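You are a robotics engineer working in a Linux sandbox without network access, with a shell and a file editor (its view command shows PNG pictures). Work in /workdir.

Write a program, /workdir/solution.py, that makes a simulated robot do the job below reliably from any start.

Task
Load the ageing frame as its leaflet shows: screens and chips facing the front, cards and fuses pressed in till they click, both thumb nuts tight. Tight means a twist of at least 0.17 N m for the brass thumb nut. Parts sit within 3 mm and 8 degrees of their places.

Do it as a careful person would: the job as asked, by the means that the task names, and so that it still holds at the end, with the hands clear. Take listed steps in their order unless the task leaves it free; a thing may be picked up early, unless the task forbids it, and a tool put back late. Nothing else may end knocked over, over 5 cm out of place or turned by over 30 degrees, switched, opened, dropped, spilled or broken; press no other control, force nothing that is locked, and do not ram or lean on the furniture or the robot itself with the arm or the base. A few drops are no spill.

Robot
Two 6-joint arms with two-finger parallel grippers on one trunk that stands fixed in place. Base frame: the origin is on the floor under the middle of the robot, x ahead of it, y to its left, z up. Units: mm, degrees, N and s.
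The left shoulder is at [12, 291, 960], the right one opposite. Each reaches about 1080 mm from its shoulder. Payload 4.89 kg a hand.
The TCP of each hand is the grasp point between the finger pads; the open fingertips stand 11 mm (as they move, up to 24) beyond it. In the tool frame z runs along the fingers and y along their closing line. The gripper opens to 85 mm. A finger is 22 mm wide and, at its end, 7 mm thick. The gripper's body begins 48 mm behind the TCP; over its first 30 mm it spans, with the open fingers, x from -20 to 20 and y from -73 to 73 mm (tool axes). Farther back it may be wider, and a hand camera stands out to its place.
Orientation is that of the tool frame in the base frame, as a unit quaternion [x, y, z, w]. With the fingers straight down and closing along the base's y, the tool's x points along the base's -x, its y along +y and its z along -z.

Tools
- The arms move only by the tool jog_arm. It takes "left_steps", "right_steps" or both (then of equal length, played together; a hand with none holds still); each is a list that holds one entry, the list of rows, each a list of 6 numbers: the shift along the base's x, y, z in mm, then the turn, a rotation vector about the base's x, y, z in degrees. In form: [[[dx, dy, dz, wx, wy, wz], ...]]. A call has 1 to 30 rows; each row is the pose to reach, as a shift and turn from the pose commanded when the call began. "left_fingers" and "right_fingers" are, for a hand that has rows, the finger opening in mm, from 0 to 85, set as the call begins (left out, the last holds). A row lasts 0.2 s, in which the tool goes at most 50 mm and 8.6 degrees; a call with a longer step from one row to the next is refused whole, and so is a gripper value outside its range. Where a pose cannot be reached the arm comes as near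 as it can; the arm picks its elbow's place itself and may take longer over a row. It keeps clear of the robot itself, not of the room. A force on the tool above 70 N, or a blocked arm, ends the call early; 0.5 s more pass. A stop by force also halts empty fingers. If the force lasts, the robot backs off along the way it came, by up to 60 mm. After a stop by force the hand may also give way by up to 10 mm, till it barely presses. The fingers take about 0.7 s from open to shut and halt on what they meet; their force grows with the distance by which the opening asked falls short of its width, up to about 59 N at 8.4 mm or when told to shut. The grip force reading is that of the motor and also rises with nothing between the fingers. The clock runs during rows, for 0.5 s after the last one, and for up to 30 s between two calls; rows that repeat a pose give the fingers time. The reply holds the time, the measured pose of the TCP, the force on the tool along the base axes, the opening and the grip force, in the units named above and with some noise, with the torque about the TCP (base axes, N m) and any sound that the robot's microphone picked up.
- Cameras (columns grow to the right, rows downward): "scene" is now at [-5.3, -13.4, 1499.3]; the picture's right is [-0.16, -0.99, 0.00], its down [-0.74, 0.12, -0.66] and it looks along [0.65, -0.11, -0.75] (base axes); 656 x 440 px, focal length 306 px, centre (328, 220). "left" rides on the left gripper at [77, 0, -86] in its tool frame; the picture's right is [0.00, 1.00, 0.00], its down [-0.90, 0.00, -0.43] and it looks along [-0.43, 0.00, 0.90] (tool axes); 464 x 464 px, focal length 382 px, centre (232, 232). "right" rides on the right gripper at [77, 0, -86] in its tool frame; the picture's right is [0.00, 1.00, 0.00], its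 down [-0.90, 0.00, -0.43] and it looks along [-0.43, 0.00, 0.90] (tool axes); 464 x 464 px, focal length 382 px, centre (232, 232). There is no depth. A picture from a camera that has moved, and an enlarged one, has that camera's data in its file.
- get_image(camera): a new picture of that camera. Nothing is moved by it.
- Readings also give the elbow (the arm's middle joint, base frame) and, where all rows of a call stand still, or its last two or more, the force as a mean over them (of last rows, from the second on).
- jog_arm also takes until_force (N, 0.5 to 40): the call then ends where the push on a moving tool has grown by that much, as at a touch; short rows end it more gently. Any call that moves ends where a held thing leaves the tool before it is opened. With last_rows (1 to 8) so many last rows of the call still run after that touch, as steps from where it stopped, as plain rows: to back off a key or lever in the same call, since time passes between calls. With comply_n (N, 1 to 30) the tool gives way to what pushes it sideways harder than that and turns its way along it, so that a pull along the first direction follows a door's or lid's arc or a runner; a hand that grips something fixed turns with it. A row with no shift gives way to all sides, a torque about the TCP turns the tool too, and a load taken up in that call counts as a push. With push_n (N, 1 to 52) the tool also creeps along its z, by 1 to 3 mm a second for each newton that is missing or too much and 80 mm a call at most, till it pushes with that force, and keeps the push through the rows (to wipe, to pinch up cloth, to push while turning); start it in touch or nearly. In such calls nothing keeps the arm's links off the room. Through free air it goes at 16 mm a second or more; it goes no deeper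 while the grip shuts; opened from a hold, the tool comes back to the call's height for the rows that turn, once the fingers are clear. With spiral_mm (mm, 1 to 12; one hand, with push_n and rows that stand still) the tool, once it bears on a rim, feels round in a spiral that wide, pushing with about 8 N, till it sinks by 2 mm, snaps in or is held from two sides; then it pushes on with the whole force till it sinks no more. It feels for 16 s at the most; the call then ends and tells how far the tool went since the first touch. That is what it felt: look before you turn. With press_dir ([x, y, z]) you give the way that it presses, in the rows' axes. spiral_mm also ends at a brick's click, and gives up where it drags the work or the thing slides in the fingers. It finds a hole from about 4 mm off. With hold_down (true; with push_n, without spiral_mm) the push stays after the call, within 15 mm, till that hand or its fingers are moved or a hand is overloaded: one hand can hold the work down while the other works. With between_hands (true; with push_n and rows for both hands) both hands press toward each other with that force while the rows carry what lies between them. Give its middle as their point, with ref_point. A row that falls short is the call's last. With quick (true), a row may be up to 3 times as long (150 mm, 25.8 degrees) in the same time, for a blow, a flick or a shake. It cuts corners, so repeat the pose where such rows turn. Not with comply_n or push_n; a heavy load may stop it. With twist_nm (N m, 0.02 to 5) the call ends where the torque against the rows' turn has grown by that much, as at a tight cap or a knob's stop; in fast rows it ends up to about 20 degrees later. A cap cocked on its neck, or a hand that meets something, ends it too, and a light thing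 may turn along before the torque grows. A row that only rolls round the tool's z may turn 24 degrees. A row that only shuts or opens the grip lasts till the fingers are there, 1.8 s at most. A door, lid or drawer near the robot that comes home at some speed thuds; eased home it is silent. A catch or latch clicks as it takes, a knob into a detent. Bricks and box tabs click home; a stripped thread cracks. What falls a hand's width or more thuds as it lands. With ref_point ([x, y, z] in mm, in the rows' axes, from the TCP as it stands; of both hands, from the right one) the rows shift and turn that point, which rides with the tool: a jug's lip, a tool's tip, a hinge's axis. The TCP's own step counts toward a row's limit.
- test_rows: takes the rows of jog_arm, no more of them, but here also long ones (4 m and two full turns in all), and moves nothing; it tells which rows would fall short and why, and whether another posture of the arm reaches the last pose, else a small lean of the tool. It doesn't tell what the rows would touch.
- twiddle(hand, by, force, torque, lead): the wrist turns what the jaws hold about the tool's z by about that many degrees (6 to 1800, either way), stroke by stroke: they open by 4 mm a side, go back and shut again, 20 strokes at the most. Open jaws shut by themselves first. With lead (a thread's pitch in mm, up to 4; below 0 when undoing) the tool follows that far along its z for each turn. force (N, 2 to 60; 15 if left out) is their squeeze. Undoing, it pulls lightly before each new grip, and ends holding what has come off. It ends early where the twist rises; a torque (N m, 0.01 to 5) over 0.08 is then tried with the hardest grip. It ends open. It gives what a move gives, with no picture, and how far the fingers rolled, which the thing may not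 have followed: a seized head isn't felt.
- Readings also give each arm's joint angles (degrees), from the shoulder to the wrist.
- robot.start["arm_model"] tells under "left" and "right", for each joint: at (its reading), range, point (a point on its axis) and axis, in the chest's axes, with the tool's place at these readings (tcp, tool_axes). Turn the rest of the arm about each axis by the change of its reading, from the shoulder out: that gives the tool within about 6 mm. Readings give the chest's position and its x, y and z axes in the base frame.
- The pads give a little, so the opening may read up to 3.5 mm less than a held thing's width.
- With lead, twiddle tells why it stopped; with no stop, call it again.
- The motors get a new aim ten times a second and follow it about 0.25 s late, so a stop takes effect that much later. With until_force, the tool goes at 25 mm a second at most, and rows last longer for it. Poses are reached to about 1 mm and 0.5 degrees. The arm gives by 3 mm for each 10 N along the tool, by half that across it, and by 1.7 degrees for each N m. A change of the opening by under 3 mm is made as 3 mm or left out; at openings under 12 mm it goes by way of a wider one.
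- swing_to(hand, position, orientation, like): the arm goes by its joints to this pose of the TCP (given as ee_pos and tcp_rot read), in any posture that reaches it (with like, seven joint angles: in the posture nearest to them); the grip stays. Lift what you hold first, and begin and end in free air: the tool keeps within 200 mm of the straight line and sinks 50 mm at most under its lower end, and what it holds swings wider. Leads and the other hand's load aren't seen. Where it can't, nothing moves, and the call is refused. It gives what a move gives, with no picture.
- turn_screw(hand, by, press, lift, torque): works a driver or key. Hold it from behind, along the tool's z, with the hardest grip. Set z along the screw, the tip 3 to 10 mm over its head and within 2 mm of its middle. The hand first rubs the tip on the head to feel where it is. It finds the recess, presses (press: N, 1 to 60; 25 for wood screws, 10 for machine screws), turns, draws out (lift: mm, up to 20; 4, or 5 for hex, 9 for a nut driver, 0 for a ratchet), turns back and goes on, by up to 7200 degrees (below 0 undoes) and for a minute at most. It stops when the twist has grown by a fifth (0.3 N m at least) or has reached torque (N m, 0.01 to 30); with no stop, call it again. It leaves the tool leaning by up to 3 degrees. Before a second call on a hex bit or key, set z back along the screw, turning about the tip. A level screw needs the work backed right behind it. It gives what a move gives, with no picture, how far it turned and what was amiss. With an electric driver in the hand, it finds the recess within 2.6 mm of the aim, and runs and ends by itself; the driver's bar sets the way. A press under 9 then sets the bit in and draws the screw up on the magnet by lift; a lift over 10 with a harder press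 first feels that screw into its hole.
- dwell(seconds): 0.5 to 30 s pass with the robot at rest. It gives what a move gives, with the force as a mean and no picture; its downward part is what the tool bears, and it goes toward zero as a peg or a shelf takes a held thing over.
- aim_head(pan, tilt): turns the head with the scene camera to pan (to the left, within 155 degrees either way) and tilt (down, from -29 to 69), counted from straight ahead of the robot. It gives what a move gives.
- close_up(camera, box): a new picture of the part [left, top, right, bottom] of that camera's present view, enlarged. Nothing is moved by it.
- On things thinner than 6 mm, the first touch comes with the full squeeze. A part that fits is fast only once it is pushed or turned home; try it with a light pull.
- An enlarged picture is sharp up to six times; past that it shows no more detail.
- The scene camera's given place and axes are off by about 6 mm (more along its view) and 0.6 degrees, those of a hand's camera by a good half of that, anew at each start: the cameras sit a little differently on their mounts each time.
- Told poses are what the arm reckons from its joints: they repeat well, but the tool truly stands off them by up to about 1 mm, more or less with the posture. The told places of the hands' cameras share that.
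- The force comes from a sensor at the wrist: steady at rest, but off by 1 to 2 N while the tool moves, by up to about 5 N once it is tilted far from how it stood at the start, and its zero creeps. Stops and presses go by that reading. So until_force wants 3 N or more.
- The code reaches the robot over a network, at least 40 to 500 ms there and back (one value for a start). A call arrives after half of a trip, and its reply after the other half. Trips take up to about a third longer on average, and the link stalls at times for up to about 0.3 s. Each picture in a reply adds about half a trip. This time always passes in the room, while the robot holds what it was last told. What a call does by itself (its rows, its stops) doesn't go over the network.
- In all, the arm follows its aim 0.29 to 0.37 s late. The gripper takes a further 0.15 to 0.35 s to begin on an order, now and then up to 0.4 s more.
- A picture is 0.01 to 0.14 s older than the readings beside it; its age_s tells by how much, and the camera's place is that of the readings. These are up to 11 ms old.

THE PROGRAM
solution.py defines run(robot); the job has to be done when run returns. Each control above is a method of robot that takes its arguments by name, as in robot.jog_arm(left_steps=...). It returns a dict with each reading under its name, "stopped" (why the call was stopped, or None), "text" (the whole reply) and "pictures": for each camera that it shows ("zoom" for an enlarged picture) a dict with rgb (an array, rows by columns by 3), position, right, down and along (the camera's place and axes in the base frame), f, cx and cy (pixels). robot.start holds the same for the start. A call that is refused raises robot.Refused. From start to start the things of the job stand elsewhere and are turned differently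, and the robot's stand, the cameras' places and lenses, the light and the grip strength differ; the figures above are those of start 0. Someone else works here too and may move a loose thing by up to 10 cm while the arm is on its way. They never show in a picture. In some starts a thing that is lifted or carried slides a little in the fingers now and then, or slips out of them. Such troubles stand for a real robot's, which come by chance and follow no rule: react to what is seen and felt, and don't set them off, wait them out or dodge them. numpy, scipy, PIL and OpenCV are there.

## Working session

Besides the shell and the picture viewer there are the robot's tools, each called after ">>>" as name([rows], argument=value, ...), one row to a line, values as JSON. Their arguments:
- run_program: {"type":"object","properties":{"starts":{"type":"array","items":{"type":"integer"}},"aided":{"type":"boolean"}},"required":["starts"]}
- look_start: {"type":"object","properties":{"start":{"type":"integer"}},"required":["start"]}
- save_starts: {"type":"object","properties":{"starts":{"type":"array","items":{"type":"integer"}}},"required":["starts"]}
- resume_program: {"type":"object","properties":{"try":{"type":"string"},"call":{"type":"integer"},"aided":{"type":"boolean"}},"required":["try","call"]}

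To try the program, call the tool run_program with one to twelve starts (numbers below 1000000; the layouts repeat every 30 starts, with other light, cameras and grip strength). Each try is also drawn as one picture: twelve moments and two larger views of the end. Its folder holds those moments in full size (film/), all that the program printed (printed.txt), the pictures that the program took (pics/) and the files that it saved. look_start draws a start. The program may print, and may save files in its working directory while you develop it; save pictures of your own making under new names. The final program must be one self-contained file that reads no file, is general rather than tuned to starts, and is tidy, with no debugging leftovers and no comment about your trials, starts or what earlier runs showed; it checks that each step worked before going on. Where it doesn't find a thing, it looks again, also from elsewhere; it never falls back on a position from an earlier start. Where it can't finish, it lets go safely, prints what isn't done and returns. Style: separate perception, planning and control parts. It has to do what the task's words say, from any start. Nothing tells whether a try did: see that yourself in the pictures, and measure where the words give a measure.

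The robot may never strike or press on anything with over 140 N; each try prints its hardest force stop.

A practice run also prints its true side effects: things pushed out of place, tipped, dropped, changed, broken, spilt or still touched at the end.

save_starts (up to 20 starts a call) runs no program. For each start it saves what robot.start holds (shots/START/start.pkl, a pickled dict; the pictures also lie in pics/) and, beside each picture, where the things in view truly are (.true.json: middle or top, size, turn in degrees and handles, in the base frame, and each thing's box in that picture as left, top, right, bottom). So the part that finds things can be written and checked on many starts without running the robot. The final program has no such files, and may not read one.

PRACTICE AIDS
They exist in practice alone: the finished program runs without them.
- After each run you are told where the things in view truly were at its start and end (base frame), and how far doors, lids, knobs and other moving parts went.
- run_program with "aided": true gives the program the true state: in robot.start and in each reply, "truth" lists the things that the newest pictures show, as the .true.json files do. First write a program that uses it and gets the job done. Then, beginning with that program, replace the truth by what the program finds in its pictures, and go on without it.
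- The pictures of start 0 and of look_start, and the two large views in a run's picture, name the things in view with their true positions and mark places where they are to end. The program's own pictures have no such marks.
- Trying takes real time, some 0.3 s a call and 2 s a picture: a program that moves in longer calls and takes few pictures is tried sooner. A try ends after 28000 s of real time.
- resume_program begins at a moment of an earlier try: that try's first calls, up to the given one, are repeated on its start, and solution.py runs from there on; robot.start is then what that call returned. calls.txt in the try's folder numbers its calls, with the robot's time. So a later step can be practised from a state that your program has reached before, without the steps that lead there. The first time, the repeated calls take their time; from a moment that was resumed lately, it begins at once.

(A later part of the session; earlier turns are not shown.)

```bash
cd /workdir && cat src/70_control.py src/74_station.py
```

```text
# ======================================================================================================
# Control
# ======================================================================================================

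class Link:
    """The robot's controls, with its newest readings and the number of clicks heard so far."""

    def __init__(self, robot):
        self.robot, self.readings = robot, dict(robot.start)
        self.clicks = 0

    def call(self, control, **arguments):
        reply = getattr(self.robot, control)(**arguments)
        self.readings.update(reply)
        self.clicks += sum(line.startswith("heard") and ("snap" in line or "click" in line)
                           for line in reply["text"].splitlines())
        return reply


class Arm:
    """One arm. bias corrects its told poses, so that both arms agree on where the frame is."""

    def __init__(self, link, side):
        self.link, self.side = link, side
        self.chain = Chain(link.readings, side)
        self.bias = np.eye(4)

    def reading(self, name):
        return np.array(self.link.readings[f"{self.side}_{name}"], float)

    @property
    def pose(self):
        pose = shift(*self.reading("ee_pos"))
        pose[:3, :3] = Rotation.from_quat(self.reading("tcp_rot")).as_matrix()
        return self.bias @ pose

    @property
    def width(self):
        return float(self.reading("grip_width"))

    def solids(self):
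        joints = self.reading("joint angles")[self.chain.used]
        return carried(self.pose, hand_solids(self.width)) + self.chain.solids(joints)

    def play(self, poses, opening=None, **options):
        """Runs through poses, one row each, and gives the last reply."""
        if opening is not None:
            options[f"{self.side}_fingers"] = round(float(np.clip(opening, 0, WIDE_OPEN)), 1)
        origin = self.pose
        for first in range(0, len(poses), 30):
            part = poses[first:first + 30]
            rows = [step_between(origin, pose).round(3).tolist() for pose in part]
            reply = self.link.call("jog_arm", **{f"{self.side}_steps": [rows]}, **options)
            origin = part[-1]
            if reply["stopped"] or length(step_between(self.pose, origin)) > 20:
                break
        return reply

    def move(self, poses, opening=None, stride=45.0):
        """Moves through free air by way of these poses. Tells whether it arrived."""
        reply = self.play(paced([self.pose] + list(poses), stride) + [poses[-1]], opening)
        return not reply["stopped"] and length(step_between(self.pose, poses[-1])) < 5.0

    def feel(self, pose, force, stride):
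        """Moves straight to a pose, but stops at a touch. Tells whether it was stopped."""
        return bool(self.play(paced([self.pose, pose], stride), until_force=force)["stopped"])

    def press(self, force, **options):
        """Pushes straight down with a force."""
        self.play([self.pose] * 4, push_n=force, press_dir=[0, 0, -1], **options)

    def set_fingers(self, opening):
        self.play([self.pose], opening)
        return self.width


class Camera:
    """The scene camera, or the one on an arm. mount corrects its told place."""

    def __init__(self, link, name, arms, arm=None):
        self.link, self.name, self.arms, self.arm = link, name, arms, arm
        self.whole = View(link.readings["pictures"][name])
        self.seat = inverse(arm.pose) @ self.whole.told if arm else self.whole.told
        self.mount = None

    def look(self, points=None, margin=1.0, tiles=1):
        """A new picture. With points it is enlarged round them; it may be put together from tiles x tiles."""
        pose = self.arm.pose @ self.seat if self.arm else self.seat
        size, zoom, middle = self.whole.size, 1.0, self.whole.centre
        if points is not None:
            pixels = self.whole.project(points, pose if self.mount is None else pose @ self.mount) + 0.5
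            zoom = min(6.0 / tiles, float(np.min(size / (margin * np.ptp(pixels, axis=0) + 1))))
            middle = (pixels.min(0) + pixels.max(0)) / 2
        if max(zoom, 1.0) * tiles < 1.15:
            picture = self.link.call("get_image", camera=self.name)["pictures"][self.name]
        else:
            extent = size / max(zoom, 1.0)
            corner = np.clip(middle - extent / 2, 0, size - extent)
            boxes = [np.r_[corner + extent * cell / tiles, corner + extent * np.add(cell, 1) / tiles]
                     for cell in itertools.product(range(tiles), repeat=2)]
            picture = stitched([self.link.call("close_up", camera=self.name, box=each.round(3).tolist())
                                ["pictures"]["zoom"] for each in boxes])
        return View(picture, self.mount, [solid for arm in self.arms for solid in arm.solids()],
                    self.arm.bias if self.arm else None)
class Trouble(Exception):
    """Something that the job can't get past."""


class Station:
    """The robot at the bench: it takes its hands about, and keeps what is known of the bench up to date."""

    def __init__(self, robot):
        self.link = Link(robot)
        self.arms = [Arm(self.link, side) for side in ("right", "left")]
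        self.scene = Camera(self.link, "scene", self.arms)
        self.cameras = {arm: Camera(self.link, arm.side, self.arms, arm) for arm in self.arms}
        self.bench = self.planner = None

    def travel(self, arm, pose, opening=None, load=(), but=(), stride=45.0):
        """Takes a hand to a pose, over whatever is in the way. Tells whether it arrived."""
        carrying = hand_solids(arm.width) + list(load) + ([] if opening is None else hand_solids(opening))
        obstacles = self.bench.obstacles(but, unknown=True) if self.bench else []
        route = find_route(arm.chain, arm.pose, pose, carrying, obstacles)
        if route is None: log('NO ROUTE', arm.side, pose[:3, 3])  #dev
        return route is not None and arm.move(route, opening, stride)

    def park(self, arms):
        for arm in arms:
            pose = shift(380, np.copysign(400, arm.chain.points[0, 1]), 1100) @ FINGERS_DOWN
            if length(step_between(arm.pose, pose)) > 10 and not self.travel(arm, pose):
                arm.move([raised(arm.pose, 80)], stride=15)
                self.travel(arm, pose)

    def call_up(self, arm):
        """Makes an arm ready for work, with the other one out of its way."""
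        self.park([other for other in self.arms if other is not arm])
        if self.cameras[arm].mount is None:
            fit = self.calibrate(arm, self.socket_views(arm), (1, 1, 0.7, 0.15))
            arm.bias = self.bench.frame @ inverse(fit.pose)

    def socket_views(self, arm):
        """Pictures of the frame's sockets from several sides."""
        camera, frame, views = self.cameras[arm], self.bench.frame, []
        target = carry(frame, (6, 43, 0))
        for spin, least_lean, distance in ((0, 0, 210), (90, 0, 250), (180, 0, 210), (180, 25, 210)):
            for lean in range(least_lean, 41, 10):
                pose = viewpoint(arm.chain, camera.seat, target, yaw_of(frame) + spin, lean, distance)
                if arm.chain.solve(pose) is not None and self.travel(arm, pose, WIDE_OPEN):
                    views.append(camera.look())
                    break
        return views

    def calibrate(self, arm, views, frame_spread):
        """Finds the place of an arm's camera, and the frame as that arm reckons."""
        hiding = carried(self.bench.frame, STUDS) + [solid for thing in self.bench.things for solid in thing.solids()]
        fit, self.cameras[arm].mount = calibrate_on_frame(views, self.bench.frame, frame_spread, (4, 0.5), hiding)
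        log('calibrated', arm.side, fit.pose[:3, 3], yaw_of(fit.pose), fit.values, fit.support)  #dev
        return fit

    def set_up(self):
        """Finds the frame, first with the scene camera and then with a hand's, and calibrates both on it."""
        self.park(self.arms)
        view = self.scene.look()
        frame, score = find_frame([view], view.on_plane(view.centre, BENCH_HEIGHT + FRAME_HEIGHT), 399,
                                  range(-90, 91, 3), 3.0)
        view = self.scene.look(carry(frame, FRAME_BODY), 1.25)
        rough, score = find_frame([view], frame[:3, 3], 24, yaw_of(frame) + np.arange(-4, 4.1), 1.5)
        log('frame', rough[:3, 3], yaw_of(rough), score)  #dev
        if score < 0.5:
            raise Trouble("the frame wasn't found")
        self.bench = bench = Bench(rough)
        self.planner = Planner(bench, self.arms)
        views = self.socket_views(self.arms[0])
        bench.frame, _ = find_frame(views, rough[:3, 3], 39, yaw_of(rough) + np.arange(-2, 2.1), 1.5)
        fit = self.calibrate(self.arms[0], views, (10, 10, 3, 1.5))
        if fit.support < 0.6:
            raise Trouble("the frame's sockets weren't made out")
        bench.frame = fit.pose
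        apart = (bench.frame - rough)[:3, 3] @ view.told[:3, :3]
        _, self.scene.mount = calibrate_on_frame([view], bench.frame, (0.01,) * 4, (6, 0.6),
                                                 carried(bench.frame, STUDS), apart)

    def survey(self):
        """Finds the loose parts anew with the scene camera, and those that it misses with a hand's."""
        self.park(self.arms)
        bench = self.bench
        view = self.scene.look(carry(bench.ground, bench.AREA), tiles=2)
        if bench.leaflet is None:
            bench.leaflet = find_leaflet(view, bench)
        if bench.fuse_rack is None:
            bench.fuse_rack = find_fuse_rack(view, bench)
        bench.update(view)
        self.search()

    def look_at(self, point, distance, spins=(0, 90, -90, 180)):
        """Brings a hand's camera to bear on a point, and gives that camera, or None."""
        seats = {arm: camera.seat for arm, camera in self.cameras.items()}
        for arm, pose in self.planner.lookouts(point, distance, spins, seats):
            self.call_up(arm)
            if self.travel(arm, pose, WIDE_OPEN):
                return self.cameras[arm]
        return None

    def search(self):
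        """Looks over the bench with a hand's camera till no part is missing."""
        bench = self.bench
        spots = sorted(carry(bench.ground, box((-260, -20, 220), (-110, 110), [0])),
                       key=lambda spot: length(spot - bench.last_loss))
        for spins, spot in itertools.product(((0, 90, -90, 180), (180, -90, 90)), spots):
            if not bench.missing():
                break
            log('search', [kind.name for kind in bench.missing()], bench.local(spot))  #dev
            camera = self.look_at(spot, 380, spins)
            if camera:
                bench.update(camera.look(tiles=2), bench.missing())

    def inspect(self, camera, thing):
        """Takes a close picture of a part and corrects its pose by it. Tells whether it was there."""
        bench, kind = self.bench, thing.kind
        view = camera.look(surroundings(thing, 16))
        hiding = bench.obstacles([thing])
        fit = resting_pose([view], kind, thing.pose, hiding)
        if thing.views and length(carry(fit.pose, kind.middle) - thing.middle) < 4:
            fit = resting_pose([view] + thing.views[-2:], kind, fit.pose, hiding)
        else:
            thing.views = []
        log('inspect', kind.name, len(thing.views), show(self, fit.pose), 'moved', step_between(thing.pose, fit.pose), fit.support, fit.count)  #dev
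        if fit.support < 0.5:
            bench.lose(thing)
            bench.update(camera.look(tiles=2))
            return False
        thing.pose = bench.settled(kind, fit.pose)
        if thing.lies:
            thing.views.append(view)
        bench.note_holder(thing)
        return True

    def study(self, thing):
        """Looks at a lying part from two sides, since it may lean on something, and at the rack beside it."""
        bench, rack_views = self.bench, []
        for spins in ((0, 180), (90, -90)):
            camera = self.look_at(thing.middle, 200, spins)
            if camera and not self.inspect(camera, thing):
                return
            if camera and bench.fuse_rack is not None and length(bench.fuse_rack[:3, 3] - thing.middle) < 100:
                rack_views.append(camera.look(carry(bench.fuse_rack, FUSE_RACK[0]), 1.2))
        thing.studied = True
        if rack_views:
            fit = refine_fuse_rack(rack_views, bench.fuse_rack, [each for other in bench.things for each in other.solids()])
            log('rack', bench.local(fit.pose[:3, 3]), fit.values, fit.support)  #dev
            if fit.support > 0.5:
                bench.fuse_rack = fit.pose
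```

```bash
cd /workdir && cat src/76_trip.py src/80_job.py dev_wrap.py build.py
```

```text
class Mishap(Exception):
    """A move went wrong, or doesn't suit any more; the job looks again and plans anew."""


class Trip:
    """Carries out one move: takes the part, brings it to its target and leaves it there."""

    TIGHT = 0.25

    def __init__(self, station, move):
        self.station, self.bench, self.planner = station, station.bench, station.planner
        self.thing, self.kind, self.arm, self.grip = move.thing, move.thing.kind, move.arm, move.grip
        self.target, self.seat = move.target, move.seat
        self.camera = station.cameras[self.arm]
        self.held = None
        self.first_click = None

    def run(self):
        self.station.call_up(self.arm)
        self.sight()
        origin = self.thing.pose
        self.take()
        if self.seat and self.bring(self.target, self.seat.entry) and self.set_in():
            self.let_go()
            self.confirm()
        elif not self.seat and self.bring(self.target, 8.0):
            self.put_down(self.target)
        else:
            self.bring(origin, 10.0)
            self.put_down(origin)
            self.fail("it didn't go in")

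    def fail(self, reason):
        self.thing.failed.append(self.grip)
        raise Mishap(reason)

    def go_to_sighting(self, pose):
        place, opening = self.planner.sighting(self.arm, pose @ self.grip.pose, self.kind)
        return self.station.travel(self.arm, place, opening or self.grip.opening)

    def sight(self):
        """Looks at the part from near its grip, and makes sure that the grip still suits."""
        if not self.go_to_sighting(self.thing.pose):
            self.fail("there is no way to it")
        if not self.station.inspect(self.camera, self.thing):
            raise Mishap("it isn't there any more")
        obstacles = self.bench.obstacles([self.thing], unknown=True)
        if self.planner.holding_cost(self.arm, self.grip, self.thing.pose, obstacles) == np.inf:
            raise Mishap("the grip doesn't suit")

    def take(self):
        arm, grip, thing = self.arm, self.grip, self.thing
        tool = thing.pose @ grip.pose
        if not self.station.travel(arm, over(tool, 30), grip.opening):
            self.fail("there is no way to it")
        arm.set_fingers(grip.opening)
        thing.views = []
        touched = arm.feel(over(tool, 6), 5, 4.0) or arm.feel(over(tool, -2.5 * grip.by_touch), 4, 1.0)
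        short = arm.pose[2, 3] - tool[2, 3]
        gripped = short < 1.5 and abs(arm.set_fingers(0) - grip.width) < 2.0
        slack = inverse(arm.pose) @ tool
        log('take', touched, short, arm.width, slack[:3, 3], rotvec_of(slack))  #dev
        if not gripped:
            self.let_go()
            thing.studied = False
            self.fail("the fingers didn't get hold of it")
        self.held = nudge(np.r_[slack[:3, 3], rotvec_of(slack)] * (1, 0, 1, 0, 1, 0)) @ inverse(grip.pose)
        arm.move([raised(arm.pose, 14)], stride=4)
        self.check_hold()

    def check_hold(self):
        if self.arm.width < 0.5 * self.grip.width or self.arm.width < self.grip.width - 3:
            self.thing.pose = self.arm.pose @ self.held
            self.bench.lose(self.thing)
            self.held = None
            self.arm.move([raised(self.arm.pose, 40)], self.grip.opening, stride=10)
            raise Mishap("it slipped out of the fingers")

    def tool_for(self, pose, height):
        return raised(pose, height) @ inverse(self.held)

    def height_over(self, pose):
        return (self.arm.pose @ self.held)[2, 3] - pose[2, 3]

    def bring(self, pose, entry):
        """Carries the part to just above a pose. Tells whether it arrived."""
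        arrived = self.station.travel(self.arm, self.tool_for(pose, entry + 8), stride=35,
                                      load=carried(self.held, self.kind.bulk), but=[self.thing])
        self.check_hold()
        return arrived

    def aim(self):
        """Measures how the part sits in the fingers, and gives its target as the same picture shows it."""
        arm, bench = self.arm, self.bench
        self.thing.pose = arm.pose @ self.held
        points = surroundings(self.thing, 14)
        views = [self.camera.look(points), self.station.scene.look(points, 1.3)]
        fit = held_pose(views, self.kind, arm.pose, self.held, self.grip.width, bench.obstacles([self.thing]))
        log('in hand', fit.values, fit.support, fit.count)  #dev
        if fit.support > 0.4:
            self.thing.pose, self.held = fit.pose, inverse(arm.pose) @ fit.pose
        if self.seat and self.seat.clicks:
            frame = frame_as_seen(views[0], bench.frame, [each for thing in bench.things for each in thing.solids()])
            log('frame as seen', frame.values, frame.support, frame.count)  #dev
        return self.target

    def lower(self, pose, entry):
        """Lowers the part toward a pose till it touches."""
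        self.arm.move([self.tool_for(pose, entry + 5)], stride=3)
        self.arm.move([self.tool_for(pose, entry + 2.5)], stride=1.5)
        log('above', show(self.station, self.arm.pose @ self.held))  #dev
        self.arm.feel(self.tool_for(pose, -3), 4, 1.0)
        log('contact', show(self.station, self.arm.pose @ self.held))  #dev
        self.check_hold()

    @property
    def clicked(self):
        return self.station.link.clicks > self.first_click

    def set_in(self):
        """Brings the part home in its seat. Tells whether it went in."""
        arm, entry = self.arm, self.seat.entry
        self.first_click = self.station.link.clicks
        for _ in range(3):
            goal = self.aim()
            self.lower(goal, entry)
            if self.height_over(goal) > entry - 2.0:
                arm.press(10, spiral_mm=2.5)
                log('spiral', show(self.station, arm.pose @ self.held))  #dev
            if self.kind is NUT and self.height_over(goal) < entry - 2.0:
                return self.screw_down()
            if self.seat.clicks:
                for force in (25, 50):
                    if not self.clicked and (force < 30 or self.height_over(goal) < entry - 0.7):
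                        arm.press(force)
                        log('push', force, show(self.station, arm.pose @ self.held))  #dev
            elif self.kind is not NUT and self.height_over(goal) > 1.5:
                arm.feel(self.tool_for(goal, -3), 8, 1.0)
                log('deeper', show(self.station, arm.pose @ self.held))  #dev
            self.check_hold()
            if self.clicked or self.height_over(goal) < (entry - 3 if self.seat.clicks else 2.0):
                return True
            arm.move([raised(arm.pose, entry + 8 - self.height_over(goal))], stride=3)
            self.check_hold()
        return False

    def screw_down(self):
        """Runs a nut down its stud and tightens it."""
        for _ in range(5):
            before = self.arm.pose[2, 3]
            reply = self.station.link.call("twiddle", hand=self.arm.side, by=1800, force=20, torque=self.TIGHT, lead=1)
            log('twiddle', reply['stopped'], {k: v for k, v in reply.items() if not k.startswith(('left', 'right', 'chest', 'truth', 'text', 'pictures'))}, show(self.station, self.arm.pose @ self.held))  #dev
            if reply["stopped"] or before - self.arm.pose[2, 3] < 0.5:
                break
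        return True

    def let_go(self):
        self.arm.set_fingers(self.grip.opening)
        self.held = None
        self.arm.move([over(self.arm.pose, 25)], stride=6)

    def put_down(self, pose):
        self.aim()
        self.lower(pose, 8.0)
        if self.kind in HOLDERS and self.height_over(pose) > 3:
            self.arm.press(10, spiral_mm=2.5)
        self.thing.pose = self.bench.settled(self.kind, self.arm.pose @ self.held)
        self.thing.studied = self.height_over(pose) < 1.5 and not self.seat
        self.let_go()

    def press_home(self):
        """Presses on the part's top with the shut fingers till it clicks. Tells whether it is home."""
        arm = self.arm
        grip = self.planner.press_grip(arm, self.thing, self.target)
        if grip is None or not self.station.travel(arm, raised(self.target, 20) @ grip.pose, 0):
            return False
        tool = self.target @ grip.pose
        arm.set_fingers(0)
        arm.feel(raised(tool, -2), 5, 1.5)
        for force in (30, 52):
            if not self.clicked:
                arm.press(force)
        proud = arm.pose[2, 3] - tool[2, 3]
        log('pressed home', self.clicked, proud)  #dev
        arm.move([raised(arm.pose, 25)], stride=6)
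        return self.clicked or abs(proud) < 1.0

    def confirm(self):
        """Looks whether the part sits in its seat, and presses it home if it hasn't clicked yet."""
        thing, kind, bench = self.thing, self.kind, self.bench
        thing.pose = self.target
        self.go_to_sighting(self.target)
        view = self.camera.look(surroundings(thing, 16))
        fit = refine_part([view], kind, self.target, self.target @ shift(*kind.middle), (3, 2, 3, 2, 4, 1.5),
                          bench.obstacles([thing]))
        off = step_between(self.target, fit.pose)
        log('seated', show(self.station, fit.pose), fit.support, truth_near(self.station, thing))  #dev
        if fit.support < 0.4:
            bench.lose(thing)
            raise Mishap("it isn't in its seat")
        in_line = length(off[:2]) < 3.0 and length(off[3:]) < 7.0
        if not (in_line and ((self.clicked or self.press_home()) if self.seat.clicks else off[2] < 3.0)):
            thing.pose = fit.pose
            self.fail("it doesn't sit right")
        thing.fitted, self.seat.thing = True, thing
# ======================================================================================================
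# The job
# ======================================================================================================

class Job:
    MOVES_PER_SEAT = 14

    def __init__(self, robot):
        self.station = Station(robot)
        self.seats = leaflet_steps()

    def next_move(self, seat):
        """Plans the next move for a seat, after a new look at the bench if a part is missing or nothing suits."""
        station = self.station
        for second_look in (False, True):
            if second_look or station.bench.missing():
                station.survey()
            move = station.planner.plan(seat)
            doubtful = [move.thing] if move else station.bench.loose(seat.kind)
            for thing in doubtful:
                if thing.lies and not thing.studied:
                    station.study(thing)
                    return None
            if move:
                return move
        raise Trouble(f"no part for {seat.name} was found within reach")

    def fill(self, seat):
        for _ in range(self.MOVES_PER_SEAT):
            move = self.next_move(seat)
            try:
                if move:
                    log('MOVE', seat.name, 'seat' if move.seat else ('rest', show(self.station, move.target)), move.arm.side, move.grip.label, move.cost, 'from', show(self.station, move.thing.pose))  #dev
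                    Trip(self.station, move).run()
            except Mishap as mishap:
                print(f"{seat.name}: {mishap}")
                log('MISHAP', seat.name, str(mishap))  #dev
            if seat.thing:
                return
        raise Trouble(f"{seat.name} couldn't be fitted")

    def run(self):
        self.station.set_up()
        for seat in self.seats:
            self.fill(seat)
        self.station.park(self.station.arms)


def run(robot):
    robot = Logged(robot)  #dev
    job = Job(robot)
    try:
        job.run()
    except (Trouble, robot.Refused) as trouble:
        print(f"Stopped: {trouble}")
        log('STOPPED', str(trouble))  #dev
    undone = [seat.name for seat in job.seats if not seat.thing]
    print("Not done: " + ", ".join(undone) if undone else "The frame is loaded.")
import pickle, time, os, sys, traceback
np.set_printoptions(precision=2, suppress=True, linewidth=200)
DEV = {'n': 0, 't': 0.0, 'file': None, 'echo': False}
def _fmt(a):
    if isinstance(a, (float, np.floating)): return f'{a:.2f}'
    if isinstance(a, dict): return '{' + ', '.join(f'{k}:{_fmt(v)}' for k, v in a.items()) + '}'
    if isinstance(a, (list, tuple)): return '(' + ', '.join(_fmt(v) for v in a) + ')'
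    return str(a)
def log(*a):
    line = f"[{DEV['n']} {DEV['t']:.0f}s] " + ' '.join(_fmt(x) for x in a)
    if DEV['echo']: print(line)
    elif DEV['file']: DEV['file'].write(line + '\n'); DEV['file'].flush()
def _bare(r):
    r = dict(r); r['pictures'] = {k: {a: b for a, b in p.items() if a != 'rgb'} for k, p in (r.get('pictures') or {}).items()}
    return r
def show(station, p):
    q = inverse(station.bench.frame) @ p
    return np.r_[q[:3, 3], rotvec_of(q)]
def truth_near(station, thing):
    T = [t for t in station.link.readings.get('truth', []) if length(np.array(t['centre']) - thing.middle) < 32 and thing.kind.name.split()[-1] in t['name']]
    return [(station.bench.local(t['centre']), t['foot_top_z'], t['yaw'], t['tilt']) for t in T]
_SKIP = ('time_s', 'left_', 'right_', 'chest', 'head pan')
class Logged:
    def __init__(self, robot, first=0):
        self.robot, self.start, self.Refused = robot, robot.start, robot.Refused
        DEV['n'] = first; DEV['file'] = open('log.txt', 'w'); self.out = open('replies.pkl', 'wb')
        pickle.dump((first, 'start', {}, _bare(robot.start)), self.out)
    def __getattr__(self, name):
        def call(**kw):
            try: r = getattr(self.robot, name)(**kw)
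            except self.Refused as e:
                log('REFUSED', name, e); raise
            DEV['n'] += 1; DEV['t'] = r.get('time_s', DEV['t'])
            pickle.dump((DEV['n'], name, kw, _bare(r)), self.out); self.out.flush()
            words = ' | '.join(l for l in r['text'].splitlines() if l.strip() and not l.startswith(_SKIP) and 'joints allow' not in l).replace('the force on the tool changed by as much as was asked; the commanded pose now lies on the row\'s line, as far along as the tool got', 'touch')
            if name not in ('get_image', 'close_up'):
                side = kw.get('hand') or ('left' if 'left_steps' in kw else 'right')
                opts = {k: v for k, v in kw.items() if not k.endswith('_steps')}
                rows = kw.get(side + '_steps', [[]])[0]
                log('  >', name, side[0], len(rows), opts, np.array(r[side + '_ee_pos']), 'F', np.array(r[side + '_ft_force']), 'M', np.array(r[side + '_moment']), 'w', r[side + '_grip_width'], 'g', r[side + '_gripper_force'], words[:400])
            return r
        return call
import glob,sys
def source(dev=True):
    s='\n\n'.join(open(f).read() for f in sorted(glob.glob('/workdir/src/*.py')))
    if dev: return s+'\n\n'+open('/workdir/dev_wrap.py').read()
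    return ''.join(l for l in s.splitlines(True) if not l.rstrip().endswith('#dev'))
if __name__=='__main__':
    final='--final' in sys.argv
    s=source(not final)
    for extra in sys.argv[1:]:
        if not extra.startswith('--'): s+='\n\n'+open(extra).read()
    open('/workdir/solution.py','w').write(s); compile(s,'solution.py','exec'); print(len(s.splitlines()),'lines')
```

```bash
cd /workdir && cat src/30_outline.py src/40_finding.py
```

```text
# ======================================================================================================
# Perception
# ======================================================================================================

HUES = {"red": (0.0, 11.0), "brown": (21.0, 9.5), "brass": (41.0, 9.0),
        "green": (134.0, 30.0), "blue": (-138.0, 22.0), "purple": (-85.0, 26.0)}
EDGE_STEP = 0.15


def white_balanced(rgb):
    """Scales the colour channels so that the greyish parts of the picture are grey."""
    pixels = rgb[::4, ::4].reshape(-1, 3)
    level, gain = pixels.mean(1), np.ones(3, np.float32)
    for limit in (0.25, 0.12):
        greyish = (np.ptp(pixels * gain, axis=1) < limit * (level + 10)) & (level > 40) & (level < 235)
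        if greyish.sum() > 100:
            gain = pixels[greyish].mean() / pixels[greyish].mean(0)
    return rgb * gain


def cue_image(rgb, name):
    """Picture that is high on things of one colour, or on light or dark things."""
    if name in ("light", "dark"):
        return np.log(rgb.mean(2) + 10) * (1 if name == "light" else -1)
    red, green, blue = np.moveaxis(rgb, 2, 0)
    a, b = red - (green + blue) / 2, 0.866 * (green - blue)
    hue, width = HUES[name]
    strength = np.clip((np.hypot(a, b) / (rgb.max(2) + 8) - 0.08) / 0.27, 0, 1)
    return strength * np.exp(-(wrapped(np.degrees(np.arctan2(b, a)) - hue) / width) ** 4)


def stitched(pictures):
    """One picture from enlarged parts of a camera's view; the first is the top left, the last the bottom right."""
    first, last = pictures[0], pictures[-1]
    size = np.round(np.add(np.shape(last["rgb"])[1::-1], (first["cx"] - last["cx"], first["cy"] - last["cy"])))
    rgb = np.zeros((int(size[1]), int(size[0]), 3), np.uint8)
    for part in pictures:
        grow = first["f"] / part["f"]
        onto = np.array([[grow, 0, first["cx"] - 0.5 - grow * (part["cx"] - 0.5)],
                         [0, grow, first["cy"] - 0.5 - grow * (part["cy"] - 0.5)]])
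        left, top = np.maximum(np.round(onto[:, 2]), 0).astype(int)
        rgb[top:, left:] = cv2.warpAffine(np.asarray(part["rgb"], np.uint8), onto, rgb.shape[1::-1],
                                          borderMode=cv2.BORDER_REPLICATE)[top:, left:]
    return dict(first, rgb=rgb)


class View:
    """A picture with its camera: x to the picture's right, y down, z along the line of sight.

    mount and bias correct the camera's told place, in its own axes and in the base's; blind holds boxes
    round the robot, which may be in the way.
    """

    def __init__(self, picture, mount=None, blind=(), bias=None):
        self.rgb = white_balanced(cv2.GaussianBlur(np.asarray(picture["rgb"], np.float32), (0, 0), 0.8))
        axes = np.column_stack([picture[name] for name in ("right", "down", "along")])
        self.told = np.eye(4)
        self.told[:3, :3] = Rotation.from_matrix(axes).as_matrix()
        self.told[:3, 3] = picture["position"]
        if bias is not None:
            self.told = bias @ self.told
        self.pose = self.told if mount is None else self.told @ mount
        self.f = float(picture["f"])
        self.centre = np.array([picture["cx"], picture["cy"]], float)
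        self.size = np.array(self.rgb.shape[1::-1])
        self.blind = list(blind)
        self.cues = {}

    @property
    def eye(self):
        return self.pose[:3, 3]

    def project(self, points, pose=None):
        """Pixel coordinates, with the middle of the first pixel at (0, 0)."""
        pose = self.pose if pose is None else pose
        local = (np.asarray(points, float) - pose[:3, 3]) @ pose[:3, :3]
        return self.centre - 0.5 + self.f * local[..., :2] / np.maximum(local[..., 2:], 1.0)

    def on_plane(self, pixels, height):
        """Where the rays of these pixels meet a level plane."""
        slopes = (np.asarray(pixels, float) + 0.5 - self.centre) / self.f
        rays = np.concatenate([slopes, np.ones(slopes.shape[:-1] + (1,))], -1) @ self.pose[:3, :3].T
        return self.eye + rays * (height - self.eye[2]) / np.minimum(rays[..., 2:], -1e-3)

    def scale_at(self, point):
        """Pixels per mm at a point."""
        return self.f / max(float((point - self.eye) @ self.pose[:3, 2]), 1.0)

    def shows(self, pixels, margin=2.0):
        return np.all((pixels > margin) & (pixels < self.size - 1 - margin), -1)

    def sees(self, points, hiding=()):
        """Which points lie in the picture with nothing in front of them."""
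        return (self.shows(self.project(points), 4.0) & ~blocked(self.eye, points, self.blind, 1.0)
                & ~blocked(self.eye, points, hiding))

    def blind_spots(self, height):
        """Mask of the pixels where the robot hides a level plane."""
        if "blind" not in self.cues:
            columns, rows = np.meshgrid(*(np.arange(2, size, 4) for size in self.size))
            points = self.on_plane(np.column_stack([columns.ravel(), rows.ravel()]), height)
            mask = blocked(self.eye, points, self.blind, 1.0).reshape(rows.shape).astype(np.uint8)
            self.cues["blind"] = cv2.resize(mask, tuple(self.size), interpolation=cv2.INTER_NEAREST) > 0
        return self.cues["blind"]

    def cue(self, name):
        if name not in self.cues:
            self.cues[name] = cue_image(self.rgb, name).astype(np.float32)
        return self.cues[name]

    def hull(self, solid):
        """Corners of a convex solid's outline, as indices and as pixels."""
        pixels = self.project(solid)
        order = cv2.convexHull(pixels.astype(np.float32), returnPoints=False).ravel()
        return order, pixels[order]

    def silhouette(self, solids):
        mask = np.zeros(self.rgb.shape[:2], np.uint8)
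        for solid in solids:
            corners = np.clip(self.hull(solid)[1], -4000, 4000)
            cv2.fillConvexPoly(mask, np.round(corners * 16).astype(np.int32), 1, shift=4)
        return mask > 0


def sample(image, pixels):
    return ndimage.map_coordinates(image, [pixels[..., 1], pixels[..., 0]], order=1, mode="nearest")


def outward_normals(corners):
    sides = np.roll(corners, -1, 0) - corners
    normals = np.column_stack([sides[:, 1], -sides[:, 0]])
    return normals / np.maximum(np.linalg.norm(normals, axis=1, keepdims=True), 1e-9)


def within(corners, pixels, margin):
    normals = outward_normals(corners)
    return np.all(pixels @ normals.T - np.sum(corners * normals, 1) < margin, 1)


def outline_samples(view, solids, spacing=4.0):
    """Points on the joint outline of convex solids, and the outline's normal at each in the picture."""
    hulls = [view.hull(solid) for solid in solids]
    points, directions = [np.zeros((0, 3))], [np.zeros((0, 2))]
    for k, (order, corners) in enumerate(hulls):
        following, normals = np.roll(np.arange(len(order)), -1), outward_normals(corners)
        spans = np.linalg.norm(corners[following] - corners, axis=1)
        if cv2.contourArea(corners.astype(np.float32)) < spans.sum():
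            continue
        counts = np.clip(np.round(spans / spacing), 1, 60).astype(int) * (spans > 1.0)
        side = np.repeat(np.arange(len(order)), counts)
        share = np.concatenate([(np.arange(n) + 0.5) / max(n, 1) for n in counts])[:, None]
        along = (1 - share) * solids[k][order[side]] + share * solids[k][order[following[side]]]
        outside = view.project(along) + 1.5 * normals[side]
        keep = np.ones(len(side), bool)
        for j, (_, other) in enumerate(hulls):
            if j != k:
                keep &= ~within(other, outside, 0.5)
        points.append(along[keep])
        directions.append(normals[side][keep])
    return np.concatenate(points), np.concatenate(directions)


def steepest_fall(profiles, offsets, weights):
    """Offset and size of the steepest fall in each profile; the offsets lie half a pixel apart."""
    fall = profiles[:, :-4] - profiles[:, 4:]
    best = np.argmax(fall[:, 1:-1] * weights[3:-3], 1) + 1
    rows = np.arange(len(best))
    before, peak, after = fall[rows, best - 1], fall[rows, best], fall[rows, best + 1]
    fraction = np.clip(0.5 * (before - after) / np.minimum(before - 2 * peak + after, -1e-6), -1, 1)
    return offsets[2:-2][best] + 0.5 * fraction, peak


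def find_edges(view, cue, pixels, normals, reach):
    """Looks along each normal for the place where the cue falls. Gives its offset and whether it is clear."""
    across = normals[:, None, ::-1] * (1, -1)

    def profiles(image, middles, offsets):
        lines = middles[:, None] + offsets[None, :, None] * normals[:, None]
        return sum(sample(image, lines + k * across) for k in (-1.2, 0.0, 1.2)) / 3

    offsets = np.arange(-reach - 2.0, reach + 2.01, 0.5)
    rough, fall = steepest_fall(profiles(view.cue(cue), pixels, offsets), offsets,
                                np.exp(-0.5 * (offsets / (reach + 1.0)) ** 2))
    offsets = np.arange(-3.5, 3.51, 0.5)
    colours = np.stack([profiles(view.rgb[..., c], pixels + rough[:, None] * normals, offsets)
                        for c in range(3)], -1)
    contrast = colours[:, :4].mean(1) - colours[:, -4:].mean(1)
    fine, _ = steepest_fall(np.einsum("nkc,nc->nk", colours, contrast), offsets, np.ones(len(offsets)))
    return rough + fine, fall > EDGE_STEP


class Fit:
    """Result of an outline fit: its values and pose, the share of the outline that was found, and how much was."""

    def __init__(self, values, pose, support=0.0, count=0):
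        self.values, self.pose, self.support, self.count = values, pose, support, count


def fit_outline(views, model, pose_at, spread, reaches, hiding=(), camera=None, start=None):
    """Moves a model till its outline lies on the edges in the pictures.

    model(eye) gives the convex solids to look for, by cue, from an eye in the model's own frame.
    pose_at(values) gives its pose, and camera(values, view) that of a camera which depends on the values too.
    spread is how far each value may lie from 0; reaches are the search ranges in mm, one for each round.
    """
    spread = np.asarray(spread, float)
    values, fit = np.zeros(len(spread)) if start is None else start, None
    for reach in reaches:
        pose, marks, sought = pose_at(values), [], 0
        for view in views:
            if camera:
                view.pose = camera(values, view)
            for cue, solids in model(carry(inverse(pose), view.eye)).items():
                points, normals = outline_samples(view, carried(pose, solids))
                seen = view.sees(points, hiding)
                if not seen.any():
                    continue
                points, normals = points[seen], normals[seen]
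                pixels, scale = view.project(points), view.scale_at(points.mean(0))
                offsets, clear = find_edges(view, cue, pixels, normals, max(reach * scale, 2.0))
                targets = np.sum(pixels * normals, 1) + offsets
                marks.append((view, carry(inverse(pose), points[clear]), normals[clear], targets[clear], scale))
                sought += len(points)
        if sum(len(mark[1]) for mark in marks) < 10:
            return Fit(values, pose, 0.0, sought)

        def misses(trial):
            moved = pose_at(trial)
            return np.concatenate([
                (np.sum(view.project(carry(moved, own), camera(trial, view) if camera else None) * normals, 1)
                 - targets) / scale for view, own, normals, targets, scale in marks])

        tolerance = max(0.25 * reach, 0.2)
        miss = misses(values)
        slopes = np.column_stack([(misses(values + 0.01 * unit) - miss) / 0.01 for unit in np.eye(len(values))])
        for _ in range(4):
            weights = 1 / (1 + (miss / tolerance) ** 2) / (4 * tolerance) ** 2
            values = values - np.linalg.solve(slopes.T @ (slopes * weights[:, None]) + np.diag(spread ** -2.0),
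                                              slopes.T @ (weights * miss) + values / spread ** 2)
            miss = misses(values)
        fit = Fit(values, pose_at(values), float(np.sum(np.abs(miss) < 0.7)) / sought, sought)
        fit.misfit = float(np.mean(np.minimum(np.abs(miss), 0.5)))  #dev
    if camera:
        for view in views:
            view.pose = camera(values, view)
    return fit
def from_above(views, points):
    """Brightness at a grid of points on a plane, as the mean over the views that show each."""
    total, weight = np.zeros(points.shape[:2]), np.full(points.shape[:2], 1e-3)
    for view in views:
        pixels = view.project(points).astype(np.float32)
        open_sight = (~view.blind_spots(points[0, 0, 2])).astype(np.float32)
        seen = cv2.remap(open_sight, pixels, None, cv2.INTER_LINEAR)
        total += seen * cv2.remap(view.cue("light") - np.median(view.cue("light")), pixels, None, cv2.INTER_LINEAR)
        weight += seen
    return (total / weight).astype(np.float32)


def find_frame(views, centre, radius, yaws, cell):
    """Rough pose of the frame: matches its white top and black sockets in the view from above."""
    def cells(half):
        return np.arange(-half, half + 0.1, cell)

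    xs, ys = np.meshgrid(cells(FRAME_HALF[0] + 12), cells(FRAME_HALF[1] + 12))
    template = np.where((abs(xs) < FRAME_HALF[0]) & (abs(ys) < FRAME_HALF[1]), 0.0, -0.7)
    for socket in SOCKETS:
        low, high = socket.min(0), socket.max(0)
        template[(xs > low[0]) & (xs < high[0]) & (ys > low[1]) & (ys < high[1])] = -1.5
    template = cv2.GaussianBlur(template.astype(np.float32), (0, 0), 1.0)
    xs, ys = np.meshgrid(cells(FRAME_HALF[0] + 12 + radius), cells(FRAME_HALF[1] + 12 + radius))
    grid = np.stack([xs, ys, np.full(xs.shape, 3.0)], -1)
    best_score, best_pose = -1.0, None
    for yaw in yaws:
        pose = placed(centre, yaw)
        matches = cv2.matchTemplate(from_above(views, carry(pose, grid)), template, cv2.TM_CCOEFF_NORMED)
        _, score, _, (column, row) = cv2.minMaxLoc(matches)
        if score > best_score:
            best_score, best_pose = score, pose @ shift(column * cell - radius, row * cell - radius)
    return best_pose, best_score


def calibrate_on_frame(views, frame, frame_spread, mount_spread, hiding, mount_shift=(0, 0, 0)):
    """Fits the frame's pose, and the error of a camera's told place, to the sockets' outlines."""
    fit = fit_outline(views, lambda eye: {"dark": SOCKETS}, lambda values: frame @ placed(values[:3], values[3]),
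                      np.r_[frame_spread, np.repeat(mount_spread, 3)], (7, 5, 4, 3, 2, 1, 1), hiding,
                      lambda values, view: view.told @ nudge(values[4:]), np.r_[np.zeros(4), mount_shift, np.zeros(3)])
    return fit, nudge(fit.values[4:])


def find_fuse_rack(view, bench, cell=2.0):
    """Pose of the fuses' rack: a narrow white plate on the bench, square to the frame."""
    low, high = bench.AREA.min(0), bench.AREA.max(0)
    xs, ys = np.meshgrid(np.arange(low[0], high[0], cell), np.arange(low[1], 150, cell))
    above = from_above([view], carry(bench.ground, np.stack([xs, ys, np.full(xs.shape, RACK_FLOOR)], -1)))
    half_x, half_y = FUSE_RACK[0].max(0)[:2]

    def at(image, offset):
        return ndimage.shift(image, -offset[1::-1] / cell, order=1, mode="nearest")

    def step(outward, distance, span):
        fall = np.clip(at(above, -3 * outward) - at(above, 3 * outward), -0.25, 0.25)
        window = np.where(outward[:2] == 0, int(span / cell) | 1, 1)
        return at(cv2.blur(fall, tuple(window.tolist())), outward * distance)

    scores = (np.minimum(step(X, half_x, 2 * half_y), step(-X, half_x, 2 * half_y))
              + 0.25 * (step(Y, half_y, 2 * half_x) + step(-Y, half_y, 2 * half_x)))
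    scores[(abs(xs) < FRAME_HALF[0] + half_x) & (abs(ys) < FRAME_HALF[1] + half_y)] = 0
    best = np.unravel_index(scores.argmax(), scores.shape)
    fit = refine_fuse_rack([view], bench.ground @ shift(xs[best], ys[best]), bench.obstacles())
    log('fuse rack', bench.local(fit.pose[:3, 3]), scores[best], fit.support)  #dev
    return fit.pose if scores[best] > 0.12 and fit.support > 0.25 else None


def refine_fuse_rack(views, rack, hiding):
    return fit_outline(views, lambda eye: {"light": FUSE_RACK}, lambda values: rack @ placed((*values[:2], 0), values[2]),
                       (3, 3, 0.3), (4, 3, 2, 1), hiding)


def find_leaflet(view, bench):
    """Pose of the leaflet that stands behind the frame, by the step in brightness along its lower edges."""
    half, lean = LEAFLET_WIDTH / 2, turn(X * -LEAFLET_LEAN)
    edges = [(np.linspace((-half, 0, 0), (half, 0, 0), 30), Z)]
    edges += [(np.linspace((side * half, 0, 5), (side * half, 0, 70), 8), -side * X) for side in (-1, 1)]
    offsets = box(np.arange(-150, 150, 4.0), np.arange(130, 330, 3.0), [0]) @ bench.ground[:3, :3].T
    best_score, best_pose = 0.0, None
    for yaw in np.arange(-9, 9.1, 1.5):
        pose, score = bench.ground @ turn(Z * yaw), 0.0
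        for points, inward in edges:
            inside, outside = (sample(view.cue("light"), view.project(offsets[:, None] + carry(pose @ lean, each)))
                               for each in (points + 3.5 * inward, points - 3.5 * inward))
            score = score + np.clip(inside - outside, -0.3, 0.3).mean(1) * (1.0 if inward is Z else 0.4)
        if score.max() > best_score:
            best_score, best_pose = score.max(), shift(*offsets[score.argmax()]) @ pose
    log('leaflet', bench.local(best_pose[:3, 3]), yaw_of(best_pose), best_score)  #dev
    return best_pose if best_score > 0.2 else None


def stands_in_holder(kind, pose):
    return (kind in HOLDERS or kind is FUSE) and tilt_of(pose) < 30


def match_part(view, kind, evidence, anchor, stances, bench):
    """Best place for a part round a pixel. evidence is 1 on its colour, -1 off it and 0 where hidden."""
    best_score, best_pose = -1.0, None
    for stance in stances:
        rise = carry(stance, kind.middle)[2]
        spot = view.on_plane(anchor, bench.height + rise)
        if not stands_in_holder(kind, stance):
            spot = view.on_plane(anchor, bench.support(spot) + rise)
        pose = shift(*(spot - carry(stance, kind.middle))) @ stance
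        outlines = [view.hull(solid)[1] for solid in carried(pose, kind.coloured)]
        low, high = np.concatenate(outlines).min(0), np.concatenate(outlines).max(0)
        coarse = max(1, int(length(high - low) / 70))
        border = max(2, int(2.5 * view.scale_at(spot) / coarse))
        corner = np.floor(low / coarse).astype(int) - border
        body = np.zeros(np.ceil(high / coarse).astype(int)[::-1] + border + 1 - corner[::-1], np.uint8)
        for k, outline in enumerate(outlines):
            cv2.fillConvexPoly(body, np.round(((outline + 0.5) / coarse - 0.5 - corner) * 16).astype(np.int32), 1,
                               shift=4)
            if k < len(kind.badge):
                badge = body.copy()
        ring = cv2.dilate(body, np.ones((2 * border + 1,) * 2, np.uint8)) - body
        template = (badge / max(badge.sum(), 1) - 0.4 * ring / max(ring.sum(), 1)).astype(np.float32)
        slack = int(0.6 * max(body.shape))
        to_window = np.array([[1 / coarse, 0, 0.5 / coarse - 0.5 - corner[0] + slack],
                              [0, 1 / coarse, 0.5 / coarse - 0.5 - corner[1] + slack]])
        window = cv2.warpAffine(evidence, to_window, (body.shape[1] + 2 * slack, body.shape[0] + 2 * slack))
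        _, score, _, peak = cv2.minMaxLoc(cv2.matchTemplate(window, template, cv2.TM_CCORR))
        if score / 1.4 > best_score:
            found = view.on_plane(anchor + (np.array(peak) - slack) * coarse, spot[2])
            best_score, best_pose = score / 1.4, shift(*(found - spot)) @ pose
    return best_pose, best_score


def find_parts(view, kind, bench, known):
    """Rough poses of the parts of one kind that a picture shows besides the known solids, with their scores."""
    hidden = view.blind_spots(bench.height) | ndimage.binary_dilation(view.silhouette(known), iterations=2)
    colour = (view.cue(kind.cue) > 0.5) & ~hidden
    evidence = np.where(hidden, 0, np.where(colour, 1, -1)).astype(np.float32)
    sides = np.sort(np.ptp(np.concatenate(kind.badge), axis=0))
    face = sides[2] * sides[1]
    labels = ndimage.label(colour)[0]
    blobs = [np.argwhere(labels[window] == k + 1)[:, ::-1] + (window[1].start, window[0].start)
             for k, window in enumerate(ndimage.find_objects(labels))]
    found = []
    for pixels in sorted(blobs, key=len, reverse=True)[:40]:
        for _ in range(kind.count):
            pixels = pixels[evidence[pixels[:, 1], pixels[:, 0]] > 0]
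            if len(pixels) < 10:
                break
            anchor = pixels[np.argmin(np.linalg.norm(pixels - pixels.mean(0), axis=1))].astype(float)
            spot = view.on_plane(anchor, bench.height + kind.middle[2])
            area = len(pixels) / view.scale_at(spot) ** 2
            if not 0.15 * face < area < 16 * face or not bench.is_work_area(view, spot):
                break
            pose, score = match_part(view, kind, evidence, anchor, bench.stances(kind, spot), bench)
            if score < 0.5:
                break
            found.append((pose, score))
            evidence[cv2.dilate(view.silhouette(carried(pose, kind.coloured)).astype(np.uint8), np.ones((3, 3))) > 0] = 0
    return found


def refine_part(views, kind, pose, pivot, spread, hiding=(), reaches=(5, 3, 2, 1, 1), start=None):
    """Fits a part's exact pose. spread is the doubt about its shift and turn along the pivot's axes."""
    in_pivot = inverse(pivot) @ pose
    return fit_outline(views, kind.model, lambda values: pivot @ nudge(values) @ in_pivot, spread, reaches,
                       list(hiding) + (carried(pose, kind.plain) if kind in (CRADLE, FUSE) else []), start=start)


def brightness(view, points):
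    seen = view.sees(points)
    return float(np.median(sample(view.cue("light"), view.project(points[seen])))) if seen.any() else np.nan


def facing(view, kind, pose):
    """How well a picture shows what tells a part's ends apart: a cradle's dark post, a fuse's two blades."""
    levels = [brightness(view, carry(pose, filling(solid))) for solid in kind.plain]
    if kind is CRADLE:
        return -levels[0]
    between = brightness(view, carry(pose, filling(block(0, 0, 2, 0.8, (0, 6)))))
    beyond = [brightness(view, carry(pose @ shift(z=-8), filling(solid))) for solid in kind.plain]
    return min(abs(level - between) + abs(level - other) for level, other in zip(levels, beyond))


def resting_pose(views, kind, rough, hiding):
    """Exact pose of a part that rests somewhere, with its ends told apart. Two views also give its slant."""
    upright = tilt_of(rough) < 45
    spread = (5, 5, 0.2, 0.2, 0.2, 6) if upright else (5, 5, 0.5, 3, 3, 8)
    if kind in (PATTERN_CARD, DRIVER_CARD, DISPLAY) and upright:
        spread = (5, 5, 0.2, 2.5, 0.5, 1.5)
    if len(views) > 1:
        spread = (5, 5, 3, 10, 10, 8)
    options = [rough]
    if kind is CRADLE:
        options.append(rough @ turn(Z * 180))
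    if kind is FUSE and not upright:
        options.append(rough @ shift(*kind.middle) @ turn(Y * 180) @ shift(*-kind.middle))
    pivot = placed(carry(rough, kind.middle), yaw_of(rough))
    fits = [refine_part(views, kind, option, pivot, spread, hiding) for option in options]
    if len(fits) > 1:
        lead = np.nansum([facing(view, kind, fits[1].pose) - facing(view, kind, fits[0].pose) for view in views])
        log('facing', kind.name, lead, fits[0].support, fits[1].support)  #dev
        if lead + fits[1].support - fits[0].support > 0:
            return fits[1]
    return fits[0]


def held_pose(views, kind, tool, held, width, hiding):
    """Pose of a part between the pads: about where it was taken, unless it shows to have slid in their plane."""
    pivot, pose = tool @ shift(z=tip_reach(width) - 5), tool @ held
    best = refine_part(views, kind, pose, pivot, (0.3, 0.3, 0.3, 0.4, 0.6, 0.4), hiding, (1.5, 1, 1))
    log('  as taken', best.values, best.support, best.count)  #dev
    for x, z, swing in itertools.product((0, 6, -6), (0, 6, -4), (0, 12, -12)):
        fit = refine_part(views, kind, pose, pivot, (3, 0.7, 3, 0.7, 5, 0.7), hiding,
                          start=np.array([x, 0, z, 0, swing, 0.0]))
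        if fit.support > best.support + 0.1:
            best = fit
        if best.support > 0.65:
            break
    return best


def frame_as_seen(view, frame, hiding):
    """The frame's pose by the sockets in one picture, which cancels that camera's errors."""
    pivot = placed(view.on_plane(view.size / 2, frame[2, 3]), yaw_of(frame))
    in_pivot = inverse(pivot) @ frame
    return fit_outline([view], lambda eye: {"dark": SOCKETS},
                       lambda values: pivot @ placed((*values[:2], 0), values[2]) @ in_pivot, (1, 1, 0.2), (2, 1, 1), hiding)
```

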